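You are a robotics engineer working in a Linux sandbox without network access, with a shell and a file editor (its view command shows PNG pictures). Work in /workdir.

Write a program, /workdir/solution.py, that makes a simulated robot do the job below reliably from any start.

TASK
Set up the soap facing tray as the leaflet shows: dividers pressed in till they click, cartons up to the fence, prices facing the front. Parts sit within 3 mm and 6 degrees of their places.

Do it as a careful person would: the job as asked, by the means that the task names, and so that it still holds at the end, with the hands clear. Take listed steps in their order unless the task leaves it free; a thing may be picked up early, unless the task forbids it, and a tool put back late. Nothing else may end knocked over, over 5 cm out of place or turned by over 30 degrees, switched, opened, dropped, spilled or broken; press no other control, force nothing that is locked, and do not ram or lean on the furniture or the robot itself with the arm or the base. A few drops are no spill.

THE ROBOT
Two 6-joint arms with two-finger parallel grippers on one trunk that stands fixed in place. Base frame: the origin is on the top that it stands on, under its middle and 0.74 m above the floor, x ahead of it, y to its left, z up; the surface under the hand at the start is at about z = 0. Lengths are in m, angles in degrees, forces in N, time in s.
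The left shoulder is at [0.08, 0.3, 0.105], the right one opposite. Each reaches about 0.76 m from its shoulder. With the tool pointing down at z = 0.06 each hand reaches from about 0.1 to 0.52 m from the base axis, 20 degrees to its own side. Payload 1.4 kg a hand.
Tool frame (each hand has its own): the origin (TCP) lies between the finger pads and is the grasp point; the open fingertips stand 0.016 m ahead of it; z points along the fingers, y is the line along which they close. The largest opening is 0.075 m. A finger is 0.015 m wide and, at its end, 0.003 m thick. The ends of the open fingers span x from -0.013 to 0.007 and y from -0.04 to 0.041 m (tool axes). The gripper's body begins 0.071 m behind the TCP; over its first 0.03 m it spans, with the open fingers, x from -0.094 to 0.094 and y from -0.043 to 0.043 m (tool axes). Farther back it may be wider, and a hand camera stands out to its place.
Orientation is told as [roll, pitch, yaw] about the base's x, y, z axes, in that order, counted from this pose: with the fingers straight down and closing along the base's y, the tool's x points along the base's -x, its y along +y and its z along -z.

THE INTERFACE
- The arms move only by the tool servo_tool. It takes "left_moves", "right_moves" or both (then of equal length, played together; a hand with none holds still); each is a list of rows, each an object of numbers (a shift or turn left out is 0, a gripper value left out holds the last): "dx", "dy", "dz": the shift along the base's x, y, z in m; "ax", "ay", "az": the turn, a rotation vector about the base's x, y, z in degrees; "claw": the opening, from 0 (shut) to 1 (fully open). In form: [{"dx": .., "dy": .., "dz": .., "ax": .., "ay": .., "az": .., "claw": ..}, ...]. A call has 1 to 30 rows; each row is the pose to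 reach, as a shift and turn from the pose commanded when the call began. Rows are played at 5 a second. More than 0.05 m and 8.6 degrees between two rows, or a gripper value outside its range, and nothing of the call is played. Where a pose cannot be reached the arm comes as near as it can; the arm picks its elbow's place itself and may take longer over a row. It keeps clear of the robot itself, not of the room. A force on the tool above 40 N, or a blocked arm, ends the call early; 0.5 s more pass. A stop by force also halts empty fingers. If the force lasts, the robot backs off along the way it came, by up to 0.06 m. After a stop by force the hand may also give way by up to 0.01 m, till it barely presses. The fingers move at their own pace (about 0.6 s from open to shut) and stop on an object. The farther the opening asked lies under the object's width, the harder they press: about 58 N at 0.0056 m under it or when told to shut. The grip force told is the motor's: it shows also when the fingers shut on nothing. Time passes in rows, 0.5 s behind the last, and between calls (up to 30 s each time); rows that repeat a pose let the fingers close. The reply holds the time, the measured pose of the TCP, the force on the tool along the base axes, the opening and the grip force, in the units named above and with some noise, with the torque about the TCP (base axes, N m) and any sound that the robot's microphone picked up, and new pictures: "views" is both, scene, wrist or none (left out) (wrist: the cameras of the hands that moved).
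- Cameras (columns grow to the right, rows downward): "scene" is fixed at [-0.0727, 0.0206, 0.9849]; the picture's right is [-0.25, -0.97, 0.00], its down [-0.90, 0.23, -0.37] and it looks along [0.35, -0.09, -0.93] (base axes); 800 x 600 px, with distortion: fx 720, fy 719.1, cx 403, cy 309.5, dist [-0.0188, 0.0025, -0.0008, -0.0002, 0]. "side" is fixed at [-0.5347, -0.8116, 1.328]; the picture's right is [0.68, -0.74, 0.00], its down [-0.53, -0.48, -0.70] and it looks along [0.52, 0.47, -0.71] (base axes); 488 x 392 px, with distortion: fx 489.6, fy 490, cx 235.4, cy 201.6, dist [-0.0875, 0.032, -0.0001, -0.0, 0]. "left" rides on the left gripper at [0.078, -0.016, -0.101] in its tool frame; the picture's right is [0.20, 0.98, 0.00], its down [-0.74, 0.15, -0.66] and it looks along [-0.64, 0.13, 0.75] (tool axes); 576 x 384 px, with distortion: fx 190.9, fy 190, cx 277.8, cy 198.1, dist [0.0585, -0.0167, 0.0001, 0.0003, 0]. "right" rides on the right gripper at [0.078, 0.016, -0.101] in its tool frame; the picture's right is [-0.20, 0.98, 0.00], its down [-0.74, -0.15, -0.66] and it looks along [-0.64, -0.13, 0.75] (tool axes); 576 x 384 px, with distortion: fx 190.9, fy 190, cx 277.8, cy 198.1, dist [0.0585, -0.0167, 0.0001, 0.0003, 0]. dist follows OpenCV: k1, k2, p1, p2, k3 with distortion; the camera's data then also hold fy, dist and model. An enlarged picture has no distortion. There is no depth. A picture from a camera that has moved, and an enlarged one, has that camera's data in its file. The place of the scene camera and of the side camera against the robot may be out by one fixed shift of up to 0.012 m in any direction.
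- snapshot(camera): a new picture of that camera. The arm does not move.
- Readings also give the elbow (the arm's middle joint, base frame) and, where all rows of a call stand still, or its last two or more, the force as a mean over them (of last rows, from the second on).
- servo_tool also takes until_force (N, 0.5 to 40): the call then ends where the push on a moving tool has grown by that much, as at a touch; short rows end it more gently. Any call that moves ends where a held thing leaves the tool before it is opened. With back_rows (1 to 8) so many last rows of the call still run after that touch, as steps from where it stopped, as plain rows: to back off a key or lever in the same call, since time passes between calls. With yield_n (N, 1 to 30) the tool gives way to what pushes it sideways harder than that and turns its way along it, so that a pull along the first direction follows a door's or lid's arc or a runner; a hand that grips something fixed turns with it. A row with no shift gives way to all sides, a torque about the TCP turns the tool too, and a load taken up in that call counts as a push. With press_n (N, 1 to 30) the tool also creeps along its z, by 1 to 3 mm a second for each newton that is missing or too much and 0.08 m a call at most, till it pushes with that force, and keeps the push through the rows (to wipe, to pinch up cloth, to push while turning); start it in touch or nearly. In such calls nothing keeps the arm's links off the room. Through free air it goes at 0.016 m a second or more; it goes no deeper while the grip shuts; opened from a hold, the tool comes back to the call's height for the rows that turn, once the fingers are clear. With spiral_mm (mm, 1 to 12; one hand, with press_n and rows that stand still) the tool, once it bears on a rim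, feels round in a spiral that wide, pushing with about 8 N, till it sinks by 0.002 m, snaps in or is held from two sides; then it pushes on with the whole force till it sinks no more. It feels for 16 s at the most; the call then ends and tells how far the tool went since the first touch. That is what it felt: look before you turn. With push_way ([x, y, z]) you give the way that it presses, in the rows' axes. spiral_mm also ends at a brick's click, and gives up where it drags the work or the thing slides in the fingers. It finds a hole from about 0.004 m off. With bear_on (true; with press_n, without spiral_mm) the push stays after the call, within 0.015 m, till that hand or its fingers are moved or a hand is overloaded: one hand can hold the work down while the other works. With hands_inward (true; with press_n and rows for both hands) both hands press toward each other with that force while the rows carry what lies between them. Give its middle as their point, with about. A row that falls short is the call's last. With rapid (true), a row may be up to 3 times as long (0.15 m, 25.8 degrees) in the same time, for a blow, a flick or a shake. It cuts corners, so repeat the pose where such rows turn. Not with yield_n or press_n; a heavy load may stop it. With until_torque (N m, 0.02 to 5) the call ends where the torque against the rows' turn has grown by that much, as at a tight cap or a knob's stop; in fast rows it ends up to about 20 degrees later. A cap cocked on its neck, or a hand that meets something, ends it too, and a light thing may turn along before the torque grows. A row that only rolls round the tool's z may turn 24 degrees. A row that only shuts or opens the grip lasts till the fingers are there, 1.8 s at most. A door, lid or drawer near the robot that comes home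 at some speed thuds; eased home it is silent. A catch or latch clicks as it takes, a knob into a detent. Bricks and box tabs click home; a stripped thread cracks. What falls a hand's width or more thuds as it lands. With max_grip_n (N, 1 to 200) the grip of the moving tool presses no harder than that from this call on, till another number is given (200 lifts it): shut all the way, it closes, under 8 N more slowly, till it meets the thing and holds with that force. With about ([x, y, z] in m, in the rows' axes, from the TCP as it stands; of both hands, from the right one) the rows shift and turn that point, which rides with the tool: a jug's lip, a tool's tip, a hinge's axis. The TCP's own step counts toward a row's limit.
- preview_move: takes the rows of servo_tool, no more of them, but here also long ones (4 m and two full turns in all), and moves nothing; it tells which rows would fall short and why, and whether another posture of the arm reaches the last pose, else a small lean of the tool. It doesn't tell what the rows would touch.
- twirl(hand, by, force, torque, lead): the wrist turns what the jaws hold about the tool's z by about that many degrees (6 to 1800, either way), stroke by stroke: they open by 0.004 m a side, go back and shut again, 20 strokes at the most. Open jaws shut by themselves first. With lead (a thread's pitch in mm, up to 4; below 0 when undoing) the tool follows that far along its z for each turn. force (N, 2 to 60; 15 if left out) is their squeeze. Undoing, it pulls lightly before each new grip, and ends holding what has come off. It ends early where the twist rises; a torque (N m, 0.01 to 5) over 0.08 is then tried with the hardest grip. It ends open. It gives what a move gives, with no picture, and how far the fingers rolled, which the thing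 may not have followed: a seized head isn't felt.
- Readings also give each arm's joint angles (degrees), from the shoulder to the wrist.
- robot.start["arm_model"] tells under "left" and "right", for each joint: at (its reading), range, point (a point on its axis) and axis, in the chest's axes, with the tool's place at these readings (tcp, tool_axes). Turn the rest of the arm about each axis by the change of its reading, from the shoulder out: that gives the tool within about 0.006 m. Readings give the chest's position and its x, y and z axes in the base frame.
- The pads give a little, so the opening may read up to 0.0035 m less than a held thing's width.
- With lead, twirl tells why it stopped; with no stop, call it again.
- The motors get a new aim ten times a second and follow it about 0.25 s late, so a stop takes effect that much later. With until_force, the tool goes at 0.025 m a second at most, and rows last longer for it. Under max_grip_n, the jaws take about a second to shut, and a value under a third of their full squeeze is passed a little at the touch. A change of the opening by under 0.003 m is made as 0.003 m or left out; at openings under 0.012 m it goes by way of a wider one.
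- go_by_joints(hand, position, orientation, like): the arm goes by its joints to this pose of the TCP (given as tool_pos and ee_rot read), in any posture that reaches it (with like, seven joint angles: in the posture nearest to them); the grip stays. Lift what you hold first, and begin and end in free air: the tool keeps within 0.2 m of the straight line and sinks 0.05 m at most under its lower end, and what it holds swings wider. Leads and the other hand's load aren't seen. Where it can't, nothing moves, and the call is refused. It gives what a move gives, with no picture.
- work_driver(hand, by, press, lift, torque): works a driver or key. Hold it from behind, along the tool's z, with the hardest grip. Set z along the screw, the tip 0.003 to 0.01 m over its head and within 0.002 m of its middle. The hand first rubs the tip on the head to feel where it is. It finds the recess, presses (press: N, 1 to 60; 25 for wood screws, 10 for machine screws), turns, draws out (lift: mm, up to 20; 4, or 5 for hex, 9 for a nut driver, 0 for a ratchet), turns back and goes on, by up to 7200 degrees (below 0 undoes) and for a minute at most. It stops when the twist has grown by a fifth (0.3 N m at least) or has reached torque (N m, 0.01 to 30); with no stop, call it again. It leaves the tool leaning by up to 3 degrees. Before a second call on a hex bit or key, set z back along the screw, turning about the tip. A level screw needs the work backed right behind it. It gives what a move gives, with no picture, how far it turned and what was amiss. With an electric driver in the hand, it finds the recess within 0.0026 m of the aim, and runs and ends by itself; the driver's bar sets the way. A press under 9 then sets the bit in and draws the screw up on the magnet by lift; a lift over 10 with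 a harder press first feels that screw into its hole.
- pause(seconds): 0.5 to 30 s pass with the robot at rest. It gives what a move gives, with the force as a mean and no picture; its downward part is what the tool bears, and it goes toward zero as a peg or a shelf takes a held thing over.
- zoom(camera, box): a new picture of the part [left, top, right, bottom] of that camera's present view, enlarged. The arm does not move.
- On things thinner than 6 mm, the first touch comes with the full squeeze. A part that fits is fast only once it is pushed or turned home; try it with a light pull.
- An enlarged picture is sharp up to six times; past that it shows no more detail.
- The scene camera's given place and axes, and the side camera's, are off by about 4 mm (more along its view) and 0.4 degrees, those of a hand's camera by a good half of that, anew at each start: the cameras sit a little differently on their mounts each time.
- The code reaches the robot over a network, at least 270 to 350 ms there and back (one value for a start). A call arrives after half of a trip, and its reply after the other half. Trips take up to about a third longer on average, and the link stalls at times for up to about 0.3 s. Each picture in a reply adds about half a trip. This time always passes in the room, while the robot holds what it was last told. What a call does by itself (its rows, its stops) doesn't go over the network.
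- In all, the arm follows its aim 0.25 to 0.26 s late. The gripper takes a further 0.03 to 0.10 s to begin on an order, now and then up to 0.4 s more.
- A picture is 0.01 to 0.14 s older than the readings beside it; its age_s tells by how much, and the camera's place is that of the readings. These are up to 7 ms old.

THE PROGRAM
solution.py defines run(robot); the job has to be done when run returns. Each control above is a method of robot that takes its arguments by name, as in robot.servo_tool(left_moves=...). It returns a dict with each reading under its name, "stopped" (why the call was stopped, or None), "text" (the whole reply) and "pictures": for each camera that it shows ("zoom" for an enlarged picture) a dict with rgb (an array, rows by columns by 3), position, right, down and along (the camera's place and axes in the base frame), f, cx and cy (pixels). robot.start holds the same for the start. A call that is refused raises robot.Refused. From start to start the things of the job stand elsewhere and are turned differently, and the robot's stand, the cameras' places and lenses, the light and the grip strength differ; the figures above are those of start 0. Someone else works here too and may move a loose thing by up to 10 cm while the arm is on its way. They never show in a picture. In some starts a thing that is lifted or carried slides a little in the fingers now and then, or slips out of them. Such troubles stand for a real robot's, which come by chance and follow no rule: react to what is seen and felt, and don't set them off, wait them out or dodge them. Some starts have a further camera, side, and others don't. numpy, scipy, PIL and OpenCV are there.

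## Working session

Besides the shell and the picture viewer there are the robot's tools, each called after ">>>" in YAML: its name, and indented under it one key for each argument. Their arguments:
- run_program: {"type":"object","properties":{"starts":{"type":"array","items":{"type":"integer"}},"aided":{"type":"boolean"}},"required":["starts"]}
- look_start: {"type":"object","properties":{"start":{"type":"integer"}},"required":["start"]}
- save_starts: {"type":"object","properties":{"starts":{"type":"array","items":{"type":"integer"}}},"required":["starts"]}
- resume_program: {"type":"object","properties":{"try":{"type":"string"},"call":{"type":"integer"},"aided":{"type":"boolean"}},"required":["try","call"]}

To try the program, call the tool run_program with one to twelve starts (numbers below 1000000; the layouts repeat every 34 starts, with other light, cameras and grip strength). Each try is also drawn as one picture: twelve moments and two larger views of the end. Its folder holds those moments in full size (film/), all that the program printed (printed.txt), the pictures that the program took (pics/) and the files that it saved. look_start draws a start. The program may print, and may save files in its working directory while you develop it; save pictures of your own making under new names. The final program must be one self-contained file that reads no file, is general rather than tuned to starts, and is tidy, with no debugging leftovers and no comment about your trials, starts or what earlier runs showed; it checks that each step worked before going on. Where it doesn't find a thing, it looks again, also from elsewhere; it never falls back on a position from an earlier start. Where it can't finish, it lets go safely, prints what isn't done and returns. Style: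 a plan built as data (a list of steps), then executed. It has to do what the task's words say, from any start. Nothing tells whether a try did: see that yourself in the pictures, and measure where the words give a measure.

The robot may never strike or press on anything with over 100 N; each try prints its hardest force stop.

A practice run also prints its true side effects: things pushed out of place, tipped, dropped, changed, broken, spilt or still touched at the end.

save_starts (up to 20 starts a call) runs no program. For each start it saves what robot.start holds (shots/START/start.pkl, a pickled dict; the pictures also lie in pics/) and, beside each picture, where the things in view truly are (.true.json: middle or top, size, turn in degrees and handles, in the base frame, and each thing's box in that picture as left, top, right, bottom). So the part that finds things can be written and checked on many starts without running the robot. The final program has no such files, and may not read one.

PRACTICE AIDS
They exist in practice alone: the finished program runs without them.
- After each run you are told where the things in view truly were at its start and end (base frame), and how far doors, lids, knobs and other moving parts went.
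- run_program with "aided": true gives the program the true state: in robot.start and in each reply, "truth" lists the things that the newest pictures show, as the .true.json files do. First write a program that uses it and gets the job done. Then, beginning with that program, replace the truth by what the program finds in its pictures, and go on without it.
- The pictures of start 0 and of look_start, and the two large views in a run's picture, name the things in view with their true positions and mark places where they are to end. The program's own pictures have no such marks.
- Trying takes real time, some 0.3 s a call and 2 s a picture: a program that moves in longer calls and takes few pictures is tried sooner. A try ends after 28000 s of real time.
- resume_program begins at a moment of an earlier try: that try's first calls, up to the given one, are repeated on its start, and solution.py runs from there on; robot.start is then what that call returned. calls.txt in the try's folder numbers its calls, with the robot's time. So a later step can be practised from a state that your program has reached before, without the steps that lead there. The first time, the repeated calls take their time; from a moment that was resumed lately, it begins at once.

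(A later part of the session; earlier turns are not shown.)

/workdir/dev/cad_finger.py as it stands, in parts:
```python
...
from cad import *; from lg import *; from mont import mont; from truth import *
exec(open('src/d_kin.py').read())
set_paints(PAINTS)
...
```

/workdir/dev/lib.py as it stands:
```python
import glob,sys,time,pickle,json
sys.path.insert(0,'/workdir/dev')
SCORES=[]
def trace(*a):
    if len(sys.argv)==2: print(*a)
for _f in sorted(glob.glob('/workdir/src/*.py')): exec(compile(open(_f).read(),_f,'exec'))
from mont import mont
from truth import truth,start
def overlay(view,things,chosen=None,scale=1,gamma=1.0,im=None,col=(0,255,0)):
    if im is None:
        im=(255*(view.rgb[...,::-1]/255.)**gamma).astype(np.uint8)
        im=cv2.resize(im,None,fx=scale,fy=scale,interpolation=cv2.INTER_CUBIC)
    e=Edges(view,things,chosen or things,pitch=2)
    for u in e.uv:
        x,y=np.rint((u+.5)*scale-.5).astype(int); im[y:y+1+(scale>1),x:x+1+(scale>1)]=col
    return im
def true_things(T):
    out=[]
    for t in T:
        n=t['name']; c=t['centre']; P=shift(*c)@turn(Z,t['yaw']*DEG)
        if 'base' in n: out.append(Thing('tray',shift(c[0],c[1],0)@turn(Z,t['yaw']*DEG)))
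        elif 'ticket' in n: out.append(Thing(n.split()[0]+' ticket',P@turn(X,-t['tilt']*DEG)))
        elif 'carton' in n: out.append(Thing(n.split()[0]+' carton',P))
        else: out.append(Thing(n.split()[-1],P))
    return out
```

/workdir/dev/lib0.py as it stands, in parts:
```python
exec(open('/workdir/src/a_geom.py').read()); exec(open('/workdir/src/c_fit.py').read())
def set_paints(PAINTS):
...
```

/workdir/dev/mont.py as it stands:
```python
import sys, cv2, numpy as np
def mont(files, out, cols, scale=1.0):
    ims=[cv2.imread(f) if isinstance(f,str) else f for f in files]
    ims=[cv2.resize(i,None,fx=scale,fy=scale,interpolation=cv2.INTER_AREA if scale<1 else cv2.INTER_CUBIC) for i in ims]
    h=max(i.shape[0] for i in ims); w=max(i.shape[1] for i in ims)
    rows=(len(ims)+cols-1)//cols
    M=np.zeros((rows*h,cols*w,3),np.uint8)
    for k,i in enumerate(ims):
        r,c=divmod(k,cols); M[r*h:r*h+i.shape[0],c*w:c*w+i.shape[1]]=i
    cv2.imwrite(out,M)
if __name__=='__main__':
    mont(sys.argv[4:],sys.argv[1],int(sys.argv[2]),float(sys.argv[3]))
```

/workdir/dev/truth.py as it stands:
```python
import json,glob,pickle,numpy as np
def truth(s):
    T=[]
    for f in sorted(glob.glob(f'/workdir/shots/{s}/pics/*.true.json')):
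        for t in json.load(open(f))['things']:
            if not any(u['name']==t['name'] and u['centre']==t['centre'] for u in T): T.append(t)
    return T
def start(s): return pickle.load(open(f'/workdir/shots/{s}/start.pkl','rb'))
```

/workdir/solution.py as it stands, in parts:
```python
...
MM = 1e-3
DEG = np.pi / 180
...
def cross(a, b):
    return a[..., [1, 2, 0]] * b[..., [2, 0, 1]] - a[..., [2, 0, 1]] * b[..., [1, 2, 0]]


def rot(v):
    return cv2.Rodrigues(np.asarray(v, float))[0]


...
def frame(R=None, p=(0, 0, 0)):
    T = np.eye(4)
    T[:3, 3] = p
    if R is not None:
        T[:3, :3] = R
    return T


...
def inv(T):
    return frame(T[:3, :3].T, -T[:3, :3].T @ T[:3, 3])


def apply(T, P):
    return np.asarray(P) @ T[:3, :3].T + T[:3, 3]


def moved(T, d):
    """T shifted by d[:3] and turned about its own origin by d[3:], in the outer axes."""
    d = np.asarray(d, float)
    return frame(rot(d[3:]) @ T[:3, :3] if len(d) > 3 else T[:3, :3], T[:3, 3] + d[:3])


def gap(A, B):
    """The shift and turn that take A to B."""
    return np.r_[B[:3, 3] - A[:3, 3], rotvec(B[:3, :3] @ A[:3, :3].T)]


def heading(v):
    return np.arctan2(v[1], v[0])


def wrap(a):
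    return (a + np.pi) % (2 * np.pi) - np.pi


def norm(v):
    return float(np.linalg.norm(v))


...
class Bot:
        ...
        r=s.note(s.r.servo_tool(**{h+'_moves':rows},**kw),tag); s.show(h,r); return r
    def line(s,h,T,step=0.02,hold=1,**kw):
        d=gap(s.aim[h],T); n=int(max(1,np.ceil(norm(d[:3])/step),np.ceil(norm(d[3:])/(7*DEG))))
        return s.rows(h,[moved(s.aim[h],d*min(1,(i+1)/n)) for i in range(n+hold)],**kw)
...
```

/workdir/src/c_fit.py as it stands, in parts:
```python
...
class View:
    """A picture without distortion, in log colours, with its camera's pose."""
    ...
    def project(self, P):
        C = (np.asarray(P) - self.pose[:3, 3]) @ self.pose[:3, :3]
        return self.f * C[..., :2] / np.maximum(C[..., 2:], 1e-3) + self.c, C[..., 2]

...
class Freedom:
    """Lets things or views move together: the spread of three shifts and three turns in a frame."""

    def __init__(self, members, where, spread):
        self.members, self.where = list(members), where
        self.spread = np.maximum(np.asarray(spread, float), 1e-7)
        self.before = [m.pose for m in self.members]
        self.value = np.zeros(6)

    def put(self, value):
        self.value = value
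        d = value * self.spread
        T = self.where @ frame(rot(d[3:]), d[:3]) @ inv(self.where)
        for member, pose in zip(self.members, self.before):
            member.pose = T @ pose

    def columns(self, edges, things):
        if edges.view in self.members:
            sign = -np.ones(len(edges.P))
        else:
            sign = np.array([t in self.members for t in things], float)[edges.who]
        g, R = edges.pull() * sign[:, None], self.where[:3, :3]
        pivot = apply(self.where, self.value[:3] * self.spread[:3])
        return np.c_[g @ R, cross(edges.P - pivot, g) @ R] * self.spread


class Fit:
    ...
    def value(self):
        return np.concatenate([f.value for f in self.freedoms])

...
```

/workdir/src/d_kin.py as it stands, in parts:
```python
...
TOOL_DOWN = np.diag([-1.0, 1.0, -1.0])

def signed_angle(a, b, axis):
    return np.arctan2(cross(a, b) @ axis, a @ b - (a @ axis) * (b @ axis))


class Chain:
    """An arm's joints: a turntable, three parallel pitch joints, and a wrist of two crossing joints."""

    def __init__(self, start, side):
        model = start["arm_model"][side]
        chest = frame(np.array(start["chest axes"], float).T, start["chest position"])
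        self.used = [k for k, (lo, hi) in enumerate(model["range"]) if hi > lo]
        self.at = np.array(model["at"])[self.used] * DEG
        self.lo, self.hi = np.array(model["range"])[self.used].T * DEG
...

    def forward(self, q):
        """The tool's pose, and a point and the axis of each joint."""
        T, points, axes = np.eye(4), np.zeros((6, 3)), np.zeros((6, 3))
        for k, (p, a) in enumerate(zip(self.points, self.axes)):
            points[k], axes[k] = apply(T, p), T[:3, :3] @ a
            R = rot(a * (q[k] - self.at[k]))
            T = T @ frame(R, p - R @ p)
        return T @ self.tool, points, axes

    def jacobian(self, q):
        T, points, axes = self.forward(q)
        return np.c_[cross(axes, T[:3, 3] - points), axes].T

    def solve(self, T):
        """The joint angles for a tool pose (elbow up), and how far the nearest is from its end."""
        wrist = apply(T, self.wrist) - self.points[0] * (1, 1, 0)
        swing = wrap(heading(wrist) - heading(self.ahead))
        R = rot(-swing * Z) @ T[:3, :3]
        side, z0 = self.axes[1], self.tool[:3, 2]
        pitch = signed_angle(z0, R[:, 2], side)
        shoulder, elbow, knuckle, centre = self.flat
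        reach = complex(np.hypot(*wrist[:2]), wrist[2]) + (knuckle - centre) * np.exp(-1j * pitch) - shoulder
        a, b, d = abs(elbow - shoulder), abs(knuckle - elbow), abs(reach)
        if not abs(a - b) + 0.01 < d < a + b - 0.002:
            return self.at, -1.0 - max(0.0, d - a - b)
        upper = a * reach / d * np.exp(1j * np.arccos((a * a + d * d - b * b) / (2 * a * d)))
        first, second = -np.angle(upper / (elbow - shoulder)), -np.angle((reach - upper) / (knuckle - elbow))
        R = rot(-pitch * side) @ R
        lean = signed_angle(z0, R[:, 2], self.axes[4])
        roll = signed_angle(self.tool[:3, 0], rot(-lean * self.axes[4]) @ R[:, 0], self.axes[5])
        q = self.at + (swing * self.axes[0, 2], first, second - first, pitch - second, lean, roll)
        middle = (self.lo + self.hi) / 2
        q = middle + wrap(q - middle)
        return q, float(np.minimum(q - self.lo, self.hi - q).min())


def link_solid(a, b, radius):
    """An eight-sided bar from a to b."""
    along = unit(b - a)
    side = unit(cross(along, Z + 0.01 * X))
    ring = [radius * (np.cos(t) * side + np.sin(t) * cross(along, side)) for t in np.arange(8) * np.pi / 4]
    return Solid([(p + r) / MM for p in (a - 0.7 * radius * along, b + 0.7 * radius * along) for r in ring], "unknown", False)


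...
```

```bash
cd /workdir; python - <<'E'
s=open('src/d_kin.py').read()
a=s.index("def signed_angle"); b=s.index("class Chain")
s=s[:a]+'''def signed_angle(a, b, axis):
    return np.arctan2(cross(a, b) @ axis, b @ a - (a @ axis) * (b @ axis))


def turns(axis, angles):
    """Rotation matrices about one axis."""
    K, angles = cross(np.eye(3), axis), np.asarray(angles)[..., None, None]
    return np.eye(3) + np.sin(angles) * K + (1 - np.cos(angles)) * (K @ K)


'''+s[b:]
a=s.index("    def forward(self"); b=s.index("def link_solid")
s=s[:a]+'''    def forward(self, q):
        """The tool's pose, and a point and the axis of each joint; for one posture or many."""
        q = np.asarray(q)
        R, p, points, axes = np.broadcast_to(np.eye(3), q.shape[:-1] + (3, 3)), np.zeros(q.shape[:-1] + (3,)), [], []
        for k, (point, axis) in enumerate(zip(self.points, self.axes)):
            points.append(R @ point + p)
            axes.append(R @ axis)
            R = R @ turns(axis, q[..., k] - self.at[k])
            p = points[-1] - R @ point
        T = np.zeros(q.shape[:-1] + (4, 4))
        T[..., :3, :3], T[..., :3, 3], T[..., 3, 3] = R, p, 1
        return T @ self.tool, np.stack(points, -2), np.stack(axes, -2)

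    def pose(self, q):
        return self.forward(q)[0]

    def jacobian(self, q):
        T, points, axes = self.forward(q)
        return np.c_[cross(axes, T[:3, 3] - points), axes].T

    def solve(self, T):
        """The joint angles for tool poses (elbow up), and how far the nearest joint is from its end."""
        wrist = T[..., :3, :3] @ self.wrist + T[..., :3, 3] - self.points[0] * (1, 1, 0)
        swing = wrap(np.arctan2(wrist[..., 1], wrist[..., 0]) - heading(self.ahead))
        R = turns(Z, -swing) @ T[..., :3, :3]
        side, z0 = self.axes[1], self.tool[:3, 2]
        pitch = signed_angle(z0, R[..., 2], side)
        shoulder, elbow, knuckle, centre = self.flat
        reach = np.hypot(wrist[..., 0], wrist[..., 1]) + 1j * wrist[..., 2] + (knuckle - centre) * np.exp(-1j * pitch) - shoulder
        a, b, d = abs(elbow - shoulder), abs(knuckle - elbow), np.abs(reach)
        upper = a * reach / d * np.exp(1j * np.arccos(np.clip((a * a + d * d - b * b) / (2 * a * d), -1, 1)))
        first, second = -np.angle(upper / (elbow - shoulder)), -np.angle((reach - upper) / (knuckle - elbow))
        R = turns(side, -pitch) @ R
        lean = signed_angle(z0, R[..., 2], self.axes[4])
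        roll = signed_angle(self.tool[:3, 0], (turns(self.axes[4], -lean) @ R)[..., 0], self.axes[5])
        q = self.at + np.stack([swing * self.axes[0, 2], first, second - first, pitch - second, lean, roll], -1)
        middle = (self.lo + self.hi) / 2
        q = middle + wrap(q - middle)
        margin = np.minimum(q - self.lo, self.hi - q).min(-1)
        return q, np.minimum(margin, np.minimum(8 * (a + b - 0.008 - d), 0.35 - 0.5 * np.maximum(np.abs(lean) - 0.7, 0) - 0.3 * (np.abs(lean) > 1.25)))


'''+s[b:]
s=s.replace("return q, np.minimum(margin, np.minimum(8 * (a + b - 0.008 - d), 0.35 - 0.5 * np.maximum(np.abs(lean) - 0.7, 0) - 0.3 * (np.abs(lean) > 1.25)))",
"return q, np.minimum(margin, np.minimum(8 * (a + b - 0.008 - d), 75 * DEG - np.abs(lean)))")
open('src/d_kin.py','w').write(s)

s=open('src/c_fit.py').read()
s=s.replace('''    """Lets things or views move together: the spread of three shifts and three turns in a frame."""''','''    """Lets things or views move together: the spreads (or covariance) of three shifts and three turns in a frame."""''')
s=s.replace("        self.spread = np.maximum(np.asarray(spread, float), 1e-7)\n","        spread = np.asarray(spread, float)\n        self.spread = np.linalg.cholesky(spread) if spread.ndim == 2 else np.diag(spread + 1e-7)\n")
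s=s.replace("d = value * self.spread","d = self.spread @ value")
s=s.replace("apply(self.where, self.value[:3] * self.spread[:3])","apply(self.where, self.spread[:3] @ self.value)")
s=s.replace("cross(edges.P - pivot, g) @ R] * self.spread","cross(edges.P - pivot, g) @ R] @ self.spread")
s=s.replace('''        if edges.view in self.members:
            sign = -np.ones(len(edges.P))
        else:
            sign = np.array([t in self.members for t in things], float)[edges.who]
''','''        sign = np.array([t in self.members for t in things], float)[edges.who] - (edges.view in self.members)
''')
s+='''
    def doubt(self, freedom):
        """The covariance that is left of a freedom's shifts and turns."""
        k = 6 * self.freedoms.index(freedom)
        return freedom.spread @ np.linalg.inv(self.cover)[k:k + 6, k:k + 6] @ freedom.spread.T
'''
open('src/c_fit.py','w').write(s)
E
cat > src/g_arm.py <<'E'

# ---------------------------------------------------------------- the arms

class Trouble(Exception):
    """A step did not go as planned; the things have to be looked at again."""


class Offset:
    """A Kalman filter for how the tool truly lies against its reading.

    Its states: the joints' offsets, their sag, a shift and turn of the foot, a shift in the tool,
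    and a further offset of each joint that holds only near the last posture."""

    SPREAD = np.r_[[1.3 * DEG] * 6, [0.6 * DEG] * 4, [6 * MM] * 3, [0.3 * DEG] * 3, [1.2 * MM] * 3, [0.22 * DEG] * 6]

    def __init__(self, chain, q):
        self.chain, self.last = chain, q
        self.state, self.cover = np.zeros(len(self.SPREAD)), np.diag(self.SPREAD ** 2)

    def basis(self, q):
        T, points, axes = self.chain.forward(q)
        J = np.c_[cross(axes, T[:3, 3] - points), axes].T
        lever = cross(T[:3, 3] - 0.1 * T[:3, 2] - points[1:5], -Z)
        sag = J[:, 1:5] * (lever * axes[1:5]).sum(1) / (0.4, 0.3, 0.1, 0.1)
        foot = np.r_[cross(np.eye(3), T[:3, 3] - points[0]).T, np.eye(3)]
        return np.c_[J, sag, np.eye(6, 3), foot, np.r_[T[:3, :3], np.zeros((3, 3))], J]

    def fade(self, q):
        return np.r_[np.ones(len(self.SPREAD) - 6), np.full(6, np.exp(-norm(q - self.last) ** 2))]

    def at(self, q):
        return self.basis(q) @ (self.state * self.fade(q))

    def expect(self, q):
        """Moves the filter to this posture; gives the covariance of the offset there."""
        fade, H = self.fade(q), self.basis(q)
        fresh = (1 - fade ** 2) * self.SPREAD ** 2
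        fresh[-6:] += (0.06 * DEG) ** 2
        self.state, self.cover, self.last = self.state * fade, self.cover * np.outer(fade, fade) + np.diag(fresh), q
        return H @ self.cover @ H.T

    def learn(self, change, cover):
        """Takes in what a picture made of the expected offset: its change and its new covariance."""
        H = self.basis(self.last)
        before = H @ self.cover @ H.T
        gain = self.cover @ H.T @ np.linalg.inv(before)
        self.state = self.state + gain @ change
        self.cover = self.cover - gain @ (before - cover) @ gain.T


class Arm:
    """Moves one arm. Its joints stick, so each is commanded ahead of its goal by a lead that is learnt on the way."""

    STIFFNESS = np.array([80, 80, 80, 40, 20, 10.0])
    FULL = 0.075

    def __init__(self, rig, side):
        start = rig.robot.start
        self.rig, self.side, self.sign = rig, side, 1 if side == "left" else -1
        self.chain = Chain(start, side)
        self.read(start)
        self.mount = self.given_mount = inv(self.reading) @ View(start["pictures"][side]).given
        self.offset = Offset(self.chain, self.q)
        self.aim, self.in_step = self.q, False
        self.ahead = np.array([0.3, 0.65, 1.0, 0.35, 0.35, 0.45]) * DEG
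        self.behind = np.array([-0.3, -1.3, -0.6, -0.75, -0.35, -0.45]) * DEG
        self.load, self.grip, self.parked = None, np.eye(4), False

    def read(self, reply):
        if f"{self.side}_tool_pos" in reply:
            turned = Rotation.from_euler("xyz", reply[f"{self.side}_ee_rot"], degrees=True).as_matrix()
            self.reading = frame(turned @ TOOL_DOWN, reply[f"{self.side}_tool_pos"])
            self.q = self.chain.solve(self.reading)[0]
            self.opening = reply[f"{self.side}_gripper_width"]
            self.force = np.array(reply[f"{self.side}_contact_force"])

    @property
    def pose(self):
        return moved(self.reading, self.offset.at(self.q))

    def joints(self, T):
        """The readings that put the tool at these true poses (which lie close together), and their margins."""
        first = T.reshape(-1, 4, 4)[0]
        q = self.chain.solve(first)[0]
        for _ in range(2):
            back = -self.offset.at(q)
            q = self.chain.solve(moved(first, back))[0]
        T = T.copy()
        T[..., :3, 3] += back[:3]
        T[..., :3, :3] = rot(back[3:]) @ T[..., :3, :3]
        return self.chain.solve(T)

    def jump(self, q):
        """Goes to a posture by the robot's own way, after which the commanded pose is known exactly."""
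        T = self.chain.pose(q)
        angles = Rotation.from_matrix(T[:3, :3] @ TOOL_DOWN).as_euler("xyz", degrees=True)
        like = np.zeros(7)
        like[self.chain.used] = q / DEG
        self.rig.call("go_by_joints", hand=self.side, position=T[:3, 3].tolist(), orientation=angles.tolist(), like=like.tolist())
        self.aim, self.in_step, self.parked = q, True, False

    def play(self, aims, opening=None, **options):
        """Commands these postures, one a row. Gives the replies' text."""
        aims, text = np.clip(aims, self.chain.lo + 0.003, self.chain.hi - 0.003), ""
        for first in range(0, len(aims), 30):
            origin, rows = self.chain.pose(self.aim), []
            for T in self.chain.pose(aims[first:first + 30]):
                d = gap(origin, T)
                rows.append(dict(zip(("dx", "dy", "dz", "ax", "ay", "az"), np.r_[d[:3], d[3:] / DEG].tolist())))
                if opening is not None:
                    rows[-1]["claw"] = float(np.clip(opening / self.FULL, 0, 1))
            reply = self.rig.call("servo_tool", **{f"{self.side}_moves": rows}, **options)
            self.aim, self.parked, text = aims[first:first + 30][-1], False, text + reply["text"]
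            if reply["stopped"]:
                self.aim, self.in_step = self.q, False
                raise Trouble(f"the {self.side} arm was stopped: {reply['stopped']}")
        return text

    def spaced(self, path, step):
        """Postures along a path, at most `step` apart at the tool and closer at both ends."""
        path = np.vstack([self.q, path])
        poses = self.chain.pose(path)
        steps = [gap(a, b) for a, b in zip(poses, poses[1:])]
        along = np.r_[0, np.cumsum([max(norm(d[:3]), 0.33 * norm(d[3:]), 1e-7) for d in steps])]
        count = int(along[-1] / step) + 1
        pace = np.minimum(np.minimum(np.arange(count + 2) + 1, count + 2 - np.arange(count + 2)), 2) if count > 1 else np.ones(1)
        marks = along[-1] * np.cumsum(pace) / pace.sum()
        return np.array([np.interp(marks, along, joint) for joint in path.T]).T

    def follow(self, path, step=0.03, free=True, opening=None):
        """Runs along a path of postures. In free air it also learns the leads."""
        postures, lead, stands, aims = self.spaced(path, step), self.aim - self.q, self.q, []
        began, way = self.q, np.zeros(6)
        for q in postures:
            due = np.abs(q - stands) > 0.03 * DEG
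            way = np.where(due, np.sign(q - stands), way)
            lead = np.where(due, np.where(way > 0, self.ahead, self.behind), lead)
            stands = np.where(due, q, stands)
            aims.append(stands + lead)
        text = self.play(self.bridged(aims) + [aims[-1]], opening)
        if free:
            self.learn_leads(way, norm(self.q - began))
        return text

    def bridged(self, aims):
        """The aims with further ones put in wherever a row would be too long."""
        rows = [self.aim]
        for q in aims:
            d = gap(self.chain.pose(rows[-1]), self.chain.pose(q))
            rows += list(np.linspace(rows[-1], q, 2 + int(max(norm(d[:3]) / 0.045, norm(d[3:]) / (7.6 * DEG))))[1:])
        return rows[1:]

    def learn_leads(self, way, distance):
        """A joint that ended short of its goal needs more lead that way; after a long move, the other lead shifts too."""
        surprise = (self.aim - self.q - np.where(way > 0, self.ahead, self.behind)) * np.abs(way)
        shared = 0.6 * min(1.0, distance / 0.3)
        return surprise, shared

    def line(self, T, step=0.008, free=True, opening=None):
        """Takes the tool straight to a true pose."""
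        here = self.pose
        d = gap(here, T)
        count = int(max(norm(d[:3]) / 0.01, norm(d[3:]) / (3 * DEG))) + 1
        ways = [self.joints(moved(here, d * (k + 1) / count)) for k in range(count)]
        if min(margin for _, margin in ways) < -0.5 * DEG:
            raise Trouble(f"the {self.side} arm cannot keep a straight line there")
        return self.follow([q for q, _ in ways], step, free, opening)
E
python - <<'E'
s=open('/workdir/src/g_arm.py').read()
a=s.index("    def learn_leads"); b=s.index("    def line(")
s=s[:a]+'''    def learn_leads(self, way, short, distance):
        """A joint that ended short of its goal needs more lead that way; after a long move, the other lead shifts too."""
        surprise, shared = np.clip(short, -DEG, DEG) * np.abs(way), 0.6 * min(1.0, distance / 0.3)
        self.ahead = self.ahead + surprise * np.where(way > 0, 1, shared)
        self.behind = np.minimum(self.behind + surprise * np.where(way > 0, shared, 1), self.ahead - 0.1 * DEG)

'''+s[b:]
s=s.replace("self.learn_leads(way, norm(self.q - began))","self.learn_leads(way, stands - self.q, norm(self.q - began))")
open('/workdir/src/g_arm.py','w').write(s)
E
cat > dev/head.py <<'E'
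import pickle as _pk, time as _tm
_LOG=[]; SCORES=[]
def trace(*a):
    with open('trace.txt','a') as f: print(*a,file=f)
E
cat > dev/e1.py <<'E'
class Rig:
    def __init__(s,robot):
        s.robot=robot; s.arms={h:Arm(s,h) for h in('left','right')}
    def call(s,name,**a):
        r=getattr(s.robot,name)(**a); s.last=r
        for arm in s.arms.values(): arm.read(r)
        return r
def tool(p,yaw=0,pitch=0,roll=0): return frame(rot(Z*yaw*DEG)@rot(Y*pitch*DEG)@rot(X*roll*DEG)@TOOL_DOWN,p)
def run(robot):
    rig=Rig(robot); rng=np.random.default_rng(1); L=[]
    def note(a,tag,goal):
        r=rig.last; L.append(dict(h=a.side,tag=tag,q=a.q,aim=a.aim,goal=goal,w=np.r_[a.force,r[a.side+'_torque']],ahead=a.ahead,behind=a.behind,t=r['time_s']))
    for h,a in rig.arms.items():
        a.jump(a.chain.solve(tool([.33,.3*a.sign,.16],0,-15))[0])
        for k in range(7):
            while 1:
                T=tool([rng.uniform(.2,.42),a.sign*rng.uniform(.05,.4),rng.uniform(.15,.17)],rng.uniform(-60,60),rng.uniform(-35,0))
                q,m=a.chain.solve(T)
                if m>.1: break
            a.follow(np.linspace(a.q,q,10)); note(a,'far',q)
            for d in ([0,0,0],[0,0,0],[0,0,-.02],[0,0,0],list(rng.normal(size=3)*.002),[0,0,0],[0,0,0],[0,0,-.015]):
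                T=moved(T,d); a.line(T); note(a,'line%d'%round(norm(d)*1000) if norm(d) else 'again',a.chain.solve(T)[0])
        a.jump(a.chain.solve(tool([.06,.55*a.sign,.17],90*a.sign,-15))[0])
    _pk.dump(L,open('log.pkl','wb'))
E
cat src/[a-g]_*.py dev/head.py dev/e1.py > solution.py; python -c "
import sys; sys.path.insert(0,'dev')
from lib import *
ch=Chain(start(0),'left'); rng=np.random.default_rng(0); q=ch.at+rng.uniform(-.5,.5,(1000,6)); t=time.time(); T=ch.pose(q); q2,m=ch.solve(T); print(np.abs(q2-q).max()/DEG,time.time()-t); t=time.time(); print(ch.solve(T[0]),time.time()-t)"
```

```text
0.015630111525891995 0.0027768611907958984
(array([0.14589891, 0.21001282, 0.87821795, 0.91591072, 1.87572647,
       0.42429078]), np.float64(0.14447965507654326)) 0.00020194053649902344
```

>>> run_program:
  starts: [3]
  aided: true

```text
start 3: the program ran to its end; ended at 213 s after 130 calls; force stops 0; side effects: none; picture: runs/008_start3/film.png
truly, at the start (base frame, m): facing tray base middle [0.393, -0.018, 0.016], turned -94.0 degrees; pull sled middle [0.543, 0.37, 0.027], turned 88.0 degrees; pull sled middle [0.395, 0.267, 0.027], turned -67.0 degrees; pull sled middle [0.455, 0.177, 0.027], turned -79.0 degrees; front fence middle [0.505, -0.01, 0.023], turned -90.0 degrees; pink price ticket middle [0.289, 0.045, 0.008], turned 90.0 degrees; pink soap carton middle [0.224, -0.198, 0.036], turned -80.0 degrees; pink soap carton middle [0.533, -0.218, 0.036], turned -58.0 degrees; green price ticket middle [0.199, 0.084, 0.005], turned -67.0 degrees; green soap carton middle [0.374, -0.318, 0.036], turned -67.0 degrees; green soap carton middle [0.398, -0.202, 0.036], turned -166.0 degrees; yellow price ticket middle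 [0.202, -0.063, 0.005], turned -107.0 degrees; yellow soap carton middle [0.277, -0.272, 0.036], turned -26.0 degrees; yellow soap carton middle [0.436, -0.277, 0.036], turned -97.0 degrees; lane divider middle [0.209, 0.277, 0.033], turned -70.0 degrees; lane divider middle [0.223, 0.239, 0.033], turned -70.0 degrees
truly, at the end (base frame, m): facing tray base middle [0.393, -0.018, 0.016], turned -94.0 degrees; pull sled middle [0.543, 0.37, 0.027], turned 88.0 degrees; pull sled middle [0.395, 0.267, 0.027], turned -67.0 degrees; pull sled middle [0.455, 0.177, 0.027], turned -79.0 degrees; front fence middle [0.505, -0.01, 0.023], turned -90.0 degrees; pink price ticket middle [0.289, 0.045, 0.008], turned 90.0 degrees; pink soap carton middle [0.224, -0.198, 0.036], turned -80.0 degrees; pink soap carton middle [0.533, -0.218, 0.036], turned -58.0 degrees; green price ticket middle [0.199, 0.084, 0.005], turned -67.0 degrees; green soap carton middle [0.374, -0.318, 0.036], turned -67.0 degrees; green soap carton middle [0.398, -0.202, 0.036], turned -166.0 degrees; yellow price ticket middle [0.202, -0.063, 0.005], turned -107.0 degrees; yellow soap carton middle [0.277, -0.272, 0.036], turned -26.0 degrees; yellow soap carton middle [0.436, -0.277, 0.036], turned -97.0 degrees; lane divider middle [0.209, 0.277, 0.033], turned -70.0 degrees; lane divider middle [0.223, 0.239, 0.033], turned -70.0 degrees
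```

```bash
cd /workdir; cat > dev/t_ctl.py <<'E'
from lib import *
np.set_printoptions(linewidth=200,suppress=True)
run=sys.argv[1]; L=pickle.load(open(f'/workdir/runs/{run}/log.pkl','rb')); st=start(int(run.split('start')[1])%34)
for h in('left','right'):
    ch=Chain(st,h); R=[r for r in L if r['h']==h]
    A=np.array([r['aim']-r['q'] for r in R]); B=np.array([ch.jacobian(r['q']).T@r['w'] for r in R])
    print([np.round(np.polyfit(A[:,j],B[:,j],1),1).tolist()+[np.std(B[:,j]-np.polyval(np.polyfit(A[:,j],B[:,j],1),A[:,j])).round(2).item()] for j in range(6)])
    if h=='left':
      for r in R[9:36]: print(r['tag'].ljust(6),np.round(gap(ch.pose(r['goal']),ch.pose(r['q']))[:3]*1e3,1),np.round((r['q']-r['goal'])/DEG,2),np.round((r['aim']-r['q'])/DEG,2))
    E=np.array([norm(gap(ch.pose(r['goal']),ch.pose(r['q']))[:3])*1e3 for r in R]).reshape(-1,9); print(E.round(1).mean(0).round(1),E.max(0).round(1))
E
python dev/t_ctl.py 008_start3
```

```text
[[-28.5, -0.0, 0.17], [19.7, 0.1, 0.49], [-110.0, 0.2, 0.68], [63.7, 0.1, 0.69], [3.6, -0.0, 0.1], [-8.4, -0.0, 0.1]]
far    [-0.7 -0.2  0.3] [ 0.15 -0.17  0.15 -0.04  0.14  0.32] [ 0.09  0.65 -0.6   0.19  0.21  0.06]
again  [ 0.2  0.8 -0.8] [-0.15  0.03  0.12 -0.02 -0.11 -0.17] [-0.18  0.63 -0.72  0.21 -0.29 -0.17]
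again  [ 0.8 -0.3  0. ] [-0.08  0.2  -0.25  0.05 -0.09 -0.15] [ 0.18  0.45 -0.47  0.14  0.3   0.21]
line20 [-0.6 -0.8 -0.5] [ 0.19  0.32 -0.32  0.31  0.06  0.02] [-0.03 -0.7   0.68 -0.54  0.23  0.17]
again  [ 0.3 -0.2 -0.4] [-0.05  0.37 -0.4   0.33 -0.09 -0.02] [-0.18 -1.07  1.08 -0.87 -0.21  0.22]
line2  [ 1.8 -1.5  1.6] [-0.04 -0.09 -0.16 -0.41  0.03  0.14] [ 0.02 -0.98 -0.22 -0.48  0.2   0.03]
again  [-0.7  0.1 -1.7] [-0.01  0.05  0.28 -0.13 -0.18 -0.11] [ 0.02  0.5   0.81  0.26 -0.04 -0.07]
again  [-0.4  0.7  0.9] [-0.07 -0.   -0.24  0.38 -0.09 -0.09] [ 0.09 -0.98  0.01 -0.12  0.29  0.12]
line15 [ 1.1 -0.2  1.1] [-0.15 -0.08 -0.12 -0.14 -0.1  -0.13] [ 0.17 -0.87  0.93 -0.74  0.38  0.24]
far    [ 1.3  0.7 -1. ] [ 0.12 -0.26  0.4  -0.56  0.68  0.34] [-0.27 -0.61  0.52  0.47 -0.7  -0.38]
again  [-1.   0.9 -1.9] [-0.1   0.24  0.27  0.13 -0.05 -0.07] [-0.18  0.44 -0.48  0.34 -0.65 -0.32]
again  [0.1 0.  0.1] [-0.01 -0.13  0.06 -0.1   0.01  0.01] [ 0.11 -0.5  -0.54 -0.31 -0.04  0.03]
line20 [-0.4 -0.3  0.9] [ 0.12  0.01 -0.22  0.25  0.    0.04] [-0.02 -0.48  0.73 -0.56 -0.03 -0.01]
again  [ 0.4 -0.1  0.2] [-0.03  0.03 -0.08 -0.02 -0.01 -0.11] [-0.15 -0.5   0.81 -0.54 -0.02 -0.21]
line3  [-0.3 -1.5 -0.2] [ 0.31 -0.05  0.07 -0.19 -0.04  0.32] [-0.46 -0.43 -0.57  0.48 -0.61 -0.54]
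again  [1.2 1.6 0.4] [-0.55  0.16 -0.21  0.18 -0.06 -0.32] [ 0.09  0.28 -0.36  0.29  0.02 -0.21]
again  [1.  0.3 0. ] [-0.13  0.18 -0.14 -0.    0.08 -0.11] [ 0.26 -0.62  0.95 -0.54 -0.06  0.15]
line15 [-1.1 -0.1 -1.5] [ 0.1   0.01  0.34 -0.12 -0.11  0.02] [ 0.15 -0.63  0.62 -0.42 -0.5   0.11]
far    [ 0.2 -2.2 -0.1] [ 0.23  0.04  0.01 -0.07 -0.24  0.18] [-0.22  0.23 -0.43 -0.36 -0.26 -0.4 ]
again  [-1.1  0.3  0.8] [-0.04 -0.05 -0.19  0.43  0.01 -0.2 ] [-0.18 -0.61 -0.23 -0.08  0.09 -0.2 ]
again  [-0.6 -0.8  0.3] [ 0.16  0.04 -0.15  0.3   0.05 -0.11] [-0.14  0.2   0.77 -0.67  0.05  0.11]
line20 [ 0.3  0.1 -1.5] [-0.05  0.18  0.13 -0.17 -0.08 -0.1 ] [-0.18 -0.77  0.64 -0.49 -0.16  0.2 ]
again  [-0.5  0.4 -0.1] [-0.1   0.01 -0.01  0.13 -0.06 -0.05] [-0.03 -0.77 -0.45 -0.16  0.18  0.25]
line5  [0.  0.8 0.2] [-0.03 -0.22  0.24 -0.29  0.22  0.1 ] [-0.19  0.38  0.39 -0.21 -0.38 -0.28]
again  [ 0.7 -0.  -0.2] [-0.06  0.09 -0.02 -0.14 -0.14  0.03] [ 0.03  0.29 -0.44 -0.01 -0.24 -0.31]
again  [ 0.8 -0.   0.2] [ 0.01  0.05 -0.06 -0.12 -0.02 -0.07] [ 0.02 -0.81 -0.4   0.11  0.19 -0.25]
line15 [-0.1 -0.3  3. ] [ 0.02 -0.14 -0.5   0.53 -0.06  0.02] [ 0.01 -0.68  0.89 -0.78  0.23  0.23]
[1.4 1.3 0.9 1.3 0.8 1.3 1.3 1.  1.4] [2.2 2.3 1.7 1.6 1.3 2.9 2.  1.2 3. ]
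[[-39.5, 0.0, 0.2], [23.2, 0.1, 0.35], [-87.9, -0.0, 0.66], [49.5, -0.0, 0.59], [-0.2, 0.0, 0.17], [-10.6, 0.0, 0.09]]
[1.7 1.2 1.2 1.4 0.9 1.7 1.  1.4 1.5] [2.5 2.7 1.9 3.  1.4 3.2 2.1 1.9 3.1]
```

```bash
cd /workdir; python - <<'E'
s=open('dev/e1.py').read()
open('dev/e0.py','w').write(s[:s.index('def run(')])
E
cat > dev/e2.py <<'E'
def run(robot):
    rig=Rig(robot); rng=np.random.default_rng(1); L=[]
    def note(a,tag):
        r=rig.last; L.append(dict(h=a.side,tag=tag,q=a.q,aim=a.aim,w=np.r_[a.force,r[a.side+'_torque']],t=r['time_s']))
    for h,a in rig.arms.items():
        q0=a.chain.solve(tool([.36,.12*a.sign,.13],0,-20))[0]; a.jump(q0); note(a,'start')
        st=np.array([.06,.14,.14,.1,.08,.08])*DEG
        if h=='left':
            for k in list(range(1,15))+list(range(13,-15,-1))+list(range(-13,8)):
                a.play([q0+k*st]); note(a,'step')
                rig.call('pause',seconds=.5); note(a,'wait')
        else:
            for k in range(60):
                a.play([q0+rng.uniform(-1,1,6)*st*10]); note(a,'step')
                rig.call('pause',seconds=.5); note(a,'wait')
        a.jump(a.chain.solve(tool([.06,.55*a.sign,.17],90*a.sign,-15))[0])
    _pk.dump(L,open('log.pkl','wb'))
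E
cat src/[a-g]_*.py dev/head.py dev/e0.py dev/e2.py > solution.py; python -c "import matplotlib; print(matplotlib.__version__)"
```

```text
Traceback (most recent call last):
  File "<string>", line 1, in <module>
    import matplotlib; print(matplotlib.__version__)
    ^^^^^^^^^^^^^^^^^
ModuleNotFoundError: No module named 'matplotlib'
```

>>> run_program:
  starts: [3]
  aided: true

```text
start 3: the program ran to its end; ended at 290 s after 250 calls; force stops 0; side effects: none; picture: runs/009_start3/film.png
truly, at the start (base frame, m): facing tray base middle [0.393, -0.018, 0.016], turned -94.0 degrees; pull sled middle [0.543, 0.37, 0.027], turned 88.0 degrees; pull sled middle [0.395, 0.267, 0.027], turned -67.0 degrees; pull sled middle [0.455, 0.177, 0.027], turned -79.0 degrees; front fence middle [0.505, -0.01, 0.023], turned -90.0 degrees; pink price ticket middle [0.289, 0.045, 0.008], turned 90.0 degrees; pink soap carton middle [0.224, -0.198, 0.036], turned -80.0 degrees; pink soap carton middle [0.533, -0.218, 0.036], turned -58.0 degrees; green price ticket middle [0.199, 0.084, 0.005], turned -67.0 degrees; green soap carton middle [0.374, -0.318, 0.036], turned -67.0 degrees; green soap carton middle [0.398, -0.202, 0.036], turned -166.0 degrees; yellow price ticket middle [0.202, -0.063, 0.005], turned -107.0 degrees; yellow soap carton middle [0.277, -0.272, 0.036], turned -26.0 degrees; yellow soap carton middle [0.436, -0.277, 0.036], turned -97.0 degrees; lane divider middle [0.209, 0.277, 0.033], turned -70.0 degrees; lane divider middle [0.223, 0.239, 0.033], turned -70.0 degrees
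truly, at the end (base frame, m): facing tray base middle [0.393, -0.018, 0.016], turned -94.0 degrees; pull sled middle [0.543, 0.37, 0.027], turned 88.0 degrees; pull sled middle [0.395, 0.267, 0.027], turned -67.0 degrees; pull sled middle [0.455, 0.177, 0.027], turned -79.0 degrees; front fence middle [0.505, -0.01, 0.023], turned -90.0 degrees; pink price ticket middle [0.289, 0.045, 0.008], turned 90.0 degrees; pink soap carton middle [0.224, -0.198, 0.036], turned -80.0 degrees; pink soap carton middle [0.533, -0.218, 0.036], turned -58.0 degrees; green price ticket middle [0.199, 0.084, 0.005], turned -67.0 degrees; green soap carton middle [0.374, -0.318, 0.036], turned -67.0 degrees; green soap carton middle [0.398, -0.202, 0.036], turned -166.0 degrees; yellow price ticket middle [0.202, -0.063, 0.005], turned -107.0 degrees; yellow soap carton middle [0.277, -0.272, 0.036], turned -26.0 degrees; yellow soap carton middle [0.436, -0.277, 0.036], turned -97.0 degrees; lane divider middle [0.209, 0.277, 0.033], turned -70.0 degrees; lane divider middle [0.223, 0.239, 0.033], turned -70.0 degrees
```

```bash
cd /workdir; cat > dev/plot.py <<'E'
import numpy as np,cv2
def plot(series,title='',size=(420,300),lines=True):
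    im=np.full((size[1],size[0],3),255,np.uint8); P=np.vstack([np.c_[x,y] for x,y in series]); lo,hi=P.min(0),P.max(0); hi=np.maximum(hi,lo+1e-6)
    f=lambda x,y:np.c_[35+(np.asarray(x)-lo[0])/(hi[0]-lo[0])*(size[0]-45),size[1]-20-(np.asarray(y)-lo[1])/(hi[1]-lo[1])*(size[1]-40)].astype(np.int32)
    cv2.polylines(im,[f([lo[0],hi[0]],[0,0]),f([0,0],[lo[1],hi[1]])],False,(200,200,200))
    for (x,y),c in zip(series,[(255,0,0),(0,0,255),(0,150,0),(0,150,200),(150,0,150)]):
        p=f(x,y)
        if lines: cv2.polylines(im,[p],False,c)
        for u in p: cv2.circle(im,tuple(u),2,c,-1)
    for t,u in ((title,(60,12)),(f'{hi[1]:.2f}',(0,24)),(f'{lo[1]:.2f}',(0,size[1]-22)),(f'{lo[0]:.2f}',(30,size[1]-4)),(f'{hi[0]:.2f}',(size[0]-45,size[1]-4))): cv2.putText(im,t,u,0,.4,(0,0,0))
    return im
E
python - <<'E'
import sys; sys.path.insert(0,'dev')
from lib import *; from plot import plot
L=pickle.load(open('runs/009_start3/log.pkl','rb')); out=[]
R=[r for r in L if r['h']=='left']; a0=R[0]['aim']
for j in range(6):
    out.append(plot([([(r['aim']-a0)[j]/DEG for r in R if r['tag']==t],[(r['q']-a0)[j]/DEG for r in R if r['tag']==t]) for t in('step','wait')],f'left j{j+1} q vs aim',(270,260)))
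R=[r for r in L if r['h']=='right']; W=[r for r in R if r['tag']!='step']; S=[r for r in R if r['tag']=='step']
for j in range(6):
    x=[(b['aim']-a['q'])[j]/DEG for a,b in zip(W,W[1:])]
    out.append(plot([(x,[(b['q']-a['q'])[j]/DEG for a,b in zip(W,B)]) for B in (S,W[1:])],f'right j{j+1} move vs lead',(270,260),False))
ch=Chain(start(3),'left'); R=[r for r in L if r['h']=='left' and r['tag']=='wait']
for j in range(6): out.append(plot([([(r['aim']-r['q'])[j]/DEG for r in R],[(ch.jacobian(r['q']).T@r['w'])[j] for r in R])],f'left j{j+1} torque vs lead',(270,260)))
mont(out,'v/a.png',6)
E
```

```text
(no output)
```

View /workdir/v/a.png

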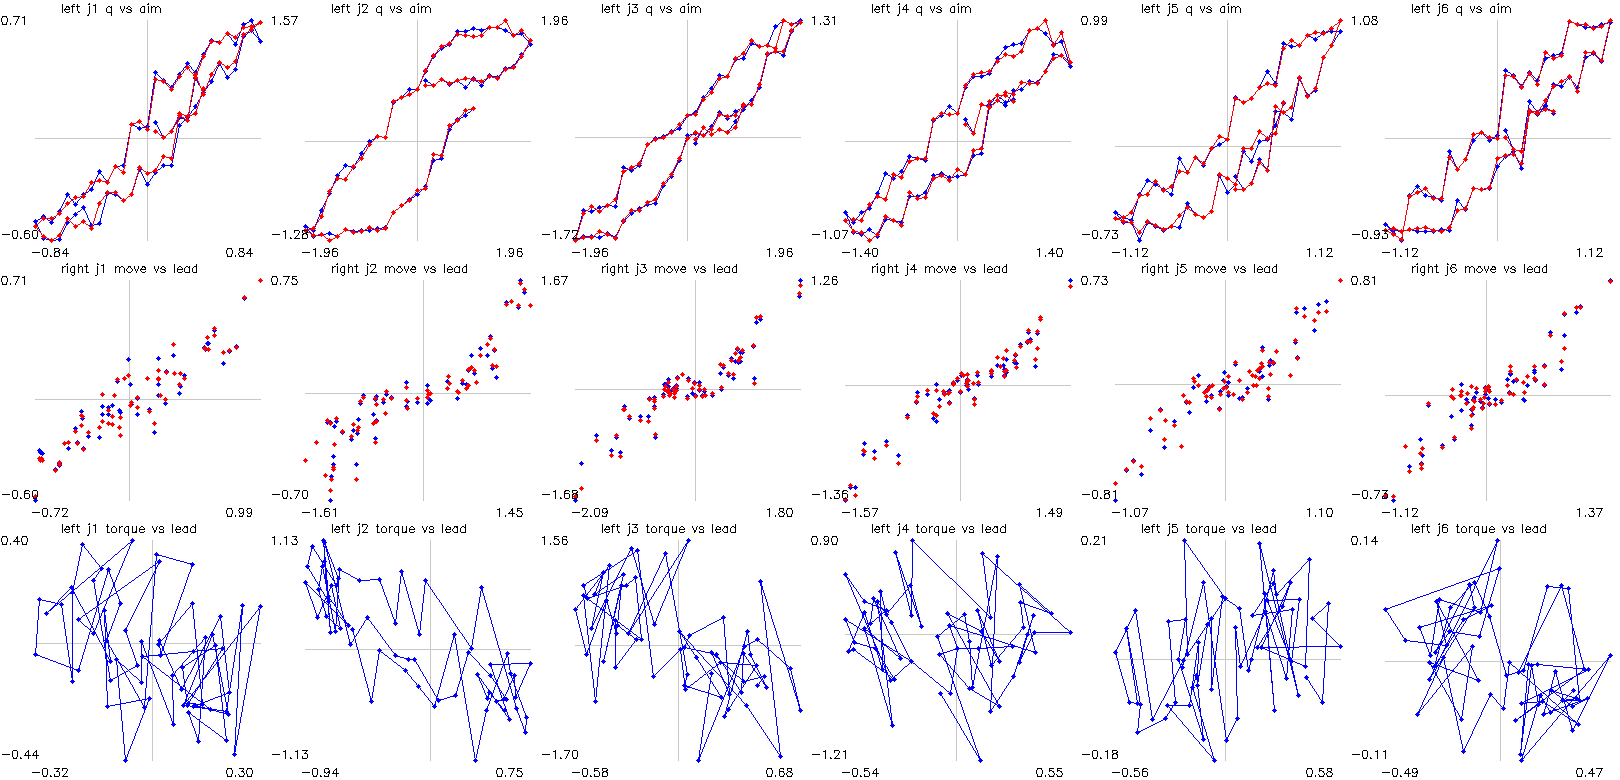

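```bash
cd /workdir; head -c 600 runs/009_start3/calls.txt; python - <<'E'
import sys; sys.path.insert(0,'dev')
from lib import *
np.set_printoptions(linewidth=200,suppress=True)
L=pickle.load(open('runs/009_start3/log.pkl','rb')); ch=Chain(start(3),'left')
R=[r for r in L if r['h']=='left']; S=[r for r in R if r['tag']=='step']; W=[r for r in R if r['tag']=='wait']
D=np.array([gap(ch.pose(a['q']),ch.pose(b['q']))*[1e3,1e3,1e3,57.3,57.3,57.3] for a,b in zip(S,W)]); print('\nstep->wait sd',D.std(0).round(3))
T0=ch.pose(R[0]['aim'])
for r in W[:22]: print(np.round(gap(T0,ch.pose(r['aim']))*[1e3,1e3,1e3,57.3,57.3,57.3],1),np.round(gap(T0,ch.pose(r['q']))*[1e3,1e3,1e3,57.3,57.3,57.3],1))
L=pickle.load(open('runs/006_start0/log.pkl','rb')); ch=Chain(start(0),'left')
for r in L[30:48]:
    if 'left_tool_pos' in r: print(r['left_tool_pos'],r['left_ee_rot'],r['left_joint angles'],np.round(ch.solve(r['pose']['left'])[0]/DEG-np.array(r['left_joint angles'])[ch.used],2))
E
```

```text
1 1.3 s go_by_joints
2 2.3 s servo_tool
3 3.6 s pause
4 4.6 s servo_tool
5 5.9 s pause
6 6.9 s servo_tool
7 8.2 s pause
8 9.2 s servo_tool
9 10.4 s pause
10 11.4 s servo_tool
11 12.7 s pause
12 13.8 s servo_tool
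13 15.0 s pause
14 16.0 s servo_tool
15 17.3 s pause
16 18.4 s servo_tool
17 19.7 s pause
18 20.6 s servo_tool
19 22.0 s pause
20 23.0 s servo_tool
21 24.2 s pause
22 25.3 s servo_tool
23 26.6 s pause
24 27.6 s servo_tool
25 28.9 s pause
26 29.9 s servo_tool
27 31.1 s pause
28 32.2 s servo_tool
29 33.5 s pause
30 34.5 s servo_tool
31 35.8 s pause
32 36.8 s servo_tool
33 38.0 s pause
34
step->wait sd [0.166 0.178 0.196 0.053 0.058 0.039]
[-0.9  0.3 -1.6  0.2  0.3  0. ] [-0.9 -0.9 -4.1  0.2  0.9 -0.1]
[-1.7  0.7 -3.1  0.5  0.6  0.1] [-1.2 -0.4 -5.1  0.3  1.  -0.2]
[-2.6  1.  -4.6  0.7  0.8  0.1] [-1.9 -0.  -5.1  0.5  1.2 -0.2]
[-3.5  1.3 -6.2  1.   1.1  0.2] [-2.1 -0.3 -5.1  0.5  1.1  0.1]
[-4.4  1.7 -7.7  1.2  1.4  0.2] [-2.2 -0.2 -5.2  0.5  1.2  0.1]
[-5.2  2.1 -9.2  1.5  1.7  0.2] [-2.9 -0.1 -5.7  0.9  1.1  0. ]
[ -6.1   2.4 -10.7   1.7   1.9   0.3] [-3.8  1.1 -7.4  1.   1.4  0.3]
[ -7.    2.8 -12.2   2.    2.2   0.3] [-4.7  0.9 -7.5  1.1  1.5  0.2]
[ -7.9   3.2 -13.7   2.2   2.5   0.3] [-5.7  1.8 -9.4  1.5  1.7  0.2]
[ -8.8   3.5 -15.1   2.4   2.8   0.4] [ -7.7   2.9 -11.8   1.7   2.2   0.1]
[ -9.7   3.9 -16.6   2.7   3.    0.4] [ -8.3   3.  -12.7   1.8   2.4   0.4]
[-10.7   4.3 -18.    2.9   3.3   0.4] [ -8.9   3.1 -12.8   2.1   2.4   0.3]
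[-11.6   4.7 -19.5   3.2   3.6   0.5] [-10.2   4.1 -15.3   2.5   2.8   0.2]
[-12.5   5.1 -20.9   3.4   3.9   0.5] [-10.2   4.2 -17.    2.7   2.9   0.6]
[-11.6   4.7 -19.5   3.2   3.6   0.5] [-11.3   4.9 -17.7   2.9   3.3   0.5]
[-10.7   4.3 -18.    2.9   3.3   0.4] [-11.1   4.7 -17.6   2.8   3.2   0.5]
[ -9.7   3.9 -16.6   2.7   3.    0.4] [-10.1   4.5 -16.6   2.8   3.2   0.6]
[ -8.8   3.5 -15.1   2.4   2.8   0.4] [-10.1   4.2 -16.3   2.7   3.1   0.6]
[ -7.9   3.2 -13.7   2.2   2.5   0.3] [ -9.9   4.2 -16.2   2.6   3.1   0.7]
[ -7.    2.8 -12.2   2.    2.2   0.3] [ -9.4   4.2 -16.    2.6   2.9   0.4]
[ -6.1   2.4 -10.7   1.7   1.9   0.3] [ -8.3   3.9 -14.9   2.4   2.7   0.4]
[-5.2  2.1 -9.2  1.5  1.7  0.2] [ -8.1   3.6 -14.6   2.1   2.8   0.5]
[0.3723, 0.0203, 0.1373] [-0.2, -14.8, -0.2] [41.8, 31.4, 0.0, 60.7, 76.7, 99.6, 40.6] [-0.03 -0.05 -0.03 -0.03  0.01 -0.01]
[0.3728, 0.0189, 0.0736] [0.1, -14.4, -0.3] [41.9, 31.0, 0.0, 75.7, 62.4, 99.6, 40.7] [-0.05 -0.03  0.08  0.04 -0.03 -0.05]
[0.3728, 0.019, 0.0736] [0.1, -14.4, -0.3] [41.9, 31.0, 0.0, 75.8, 62.4, 99.6, 40.7] [-0.06 -0.05  0.01  0.03 -0.03 -0.06]
[0.3729, 0.0191, 0.0735] [0.1, -14.4, -0.3] [41.9, 31.0, 0.0, 75.7, 62.5, 99.6, 40.7] [-0.08 -0.05  0.13 -0.09 -0.03 -0.07]
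[0.3749, 0.0188, 0.0747] [-0.1, -14.6, -0.1] [41.7, 31.1, 0.0, 75.3, 62.5, 99.6, 40.7] [-0.04 -0.04  0.1  -0.06 -0.05 -0.08]
[0.3782, 0.0179, 0.0775] [-0.4, -15.0, 0.1] [41.5, 31.2, 0.0, 74.6, 62.6, 99.6, 40.5] [-0.02  0.07 -0.13  0.06 -0.01  0.05]
[0.3795, 0.0193, 0.0769] [-0.3, -15.0, 0.1] [41.3, 31.4, 0.0, 74.4, 62.6, 99.6, 40.3] [-0.05 -0.06  0.09 -0.01  0.02  0.03]
[0.3793, 0.0191, 0.077] [-0.3, -15.0, 0.1] [41.3, 31.4, 0.0, 74.5, 62.6, 99.6, 40.3] [-0.01 -0.06 -0.02  0.02  0.03  0.07]
[0.3791, 0.0189, 0.0771] [-0.3, -15.0, 0.0] [41.3, 31.3, 0.0, 74.5, 62.6, 99.6, 40.3] [ 0.03  0.03 -0.03  0.03  0.01  0.01]
[0.3782, 0.0188, 0.0764] [-0.2, -14.9, -0.1] [41.4, 31.3, 0.0, 74.7, 62.5, 99.6, 40.3] [ 0.02  0.04 -0.09  0.12  0.02  0.03]
```

```bash
cd /workdir; python - <<'E'
import sys; sys.path.insert(0,'dev')
from lib import *
out=[]
for s in range(34):
    for t in truth(s):
        tk='ticket' in t['name']
        if (tk and (t['centre'][2]>.0055 or t['tilt']!=90)) or (not tk and t['tilt']!=0) or (t['foot_top_z'][0]>.001 and not any(k in t['name'] for k in('fence','divider'))):
            print(s,t['name'],t['centre'],t['yaw'],t['tilt'],t['foot_top_z'])
            v=View(start(s)['pictures']['scene']); v.pose=pickle.load(open('v/cams.pkl','rb'))[s]; u,z=v.project(t['centre']); r=int(v.f*.06/z)
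            out.append(cv2.resize(cv2.getRectSubPix(v.rgb[...,::-1].copy(),(2*r,2*r),tuple(u)),(240,240),interpolation=cv2.INTER_CUBIC))
mont(out,'v/a.png',6)
E
```

```text
3 pink price ticket [0.289, 0.045, 0.008] 90.0 69 [-0.002, 0.018]
6 pink price ticket [0.222, 0.097, 0.011] 57.0 100 [0.0, 0.021]
13 green price ticket [0.244, -0.095, 0.011] -116.0 113 [0.0, 0.022]
15 green price ticket [0.234, 0.08, 0.006] 89.0 92 [0.0, 0.011]
25 pink price ticket [0.272, -0.053, 0.006] -78.0 92 [0.0, 0.011]
```

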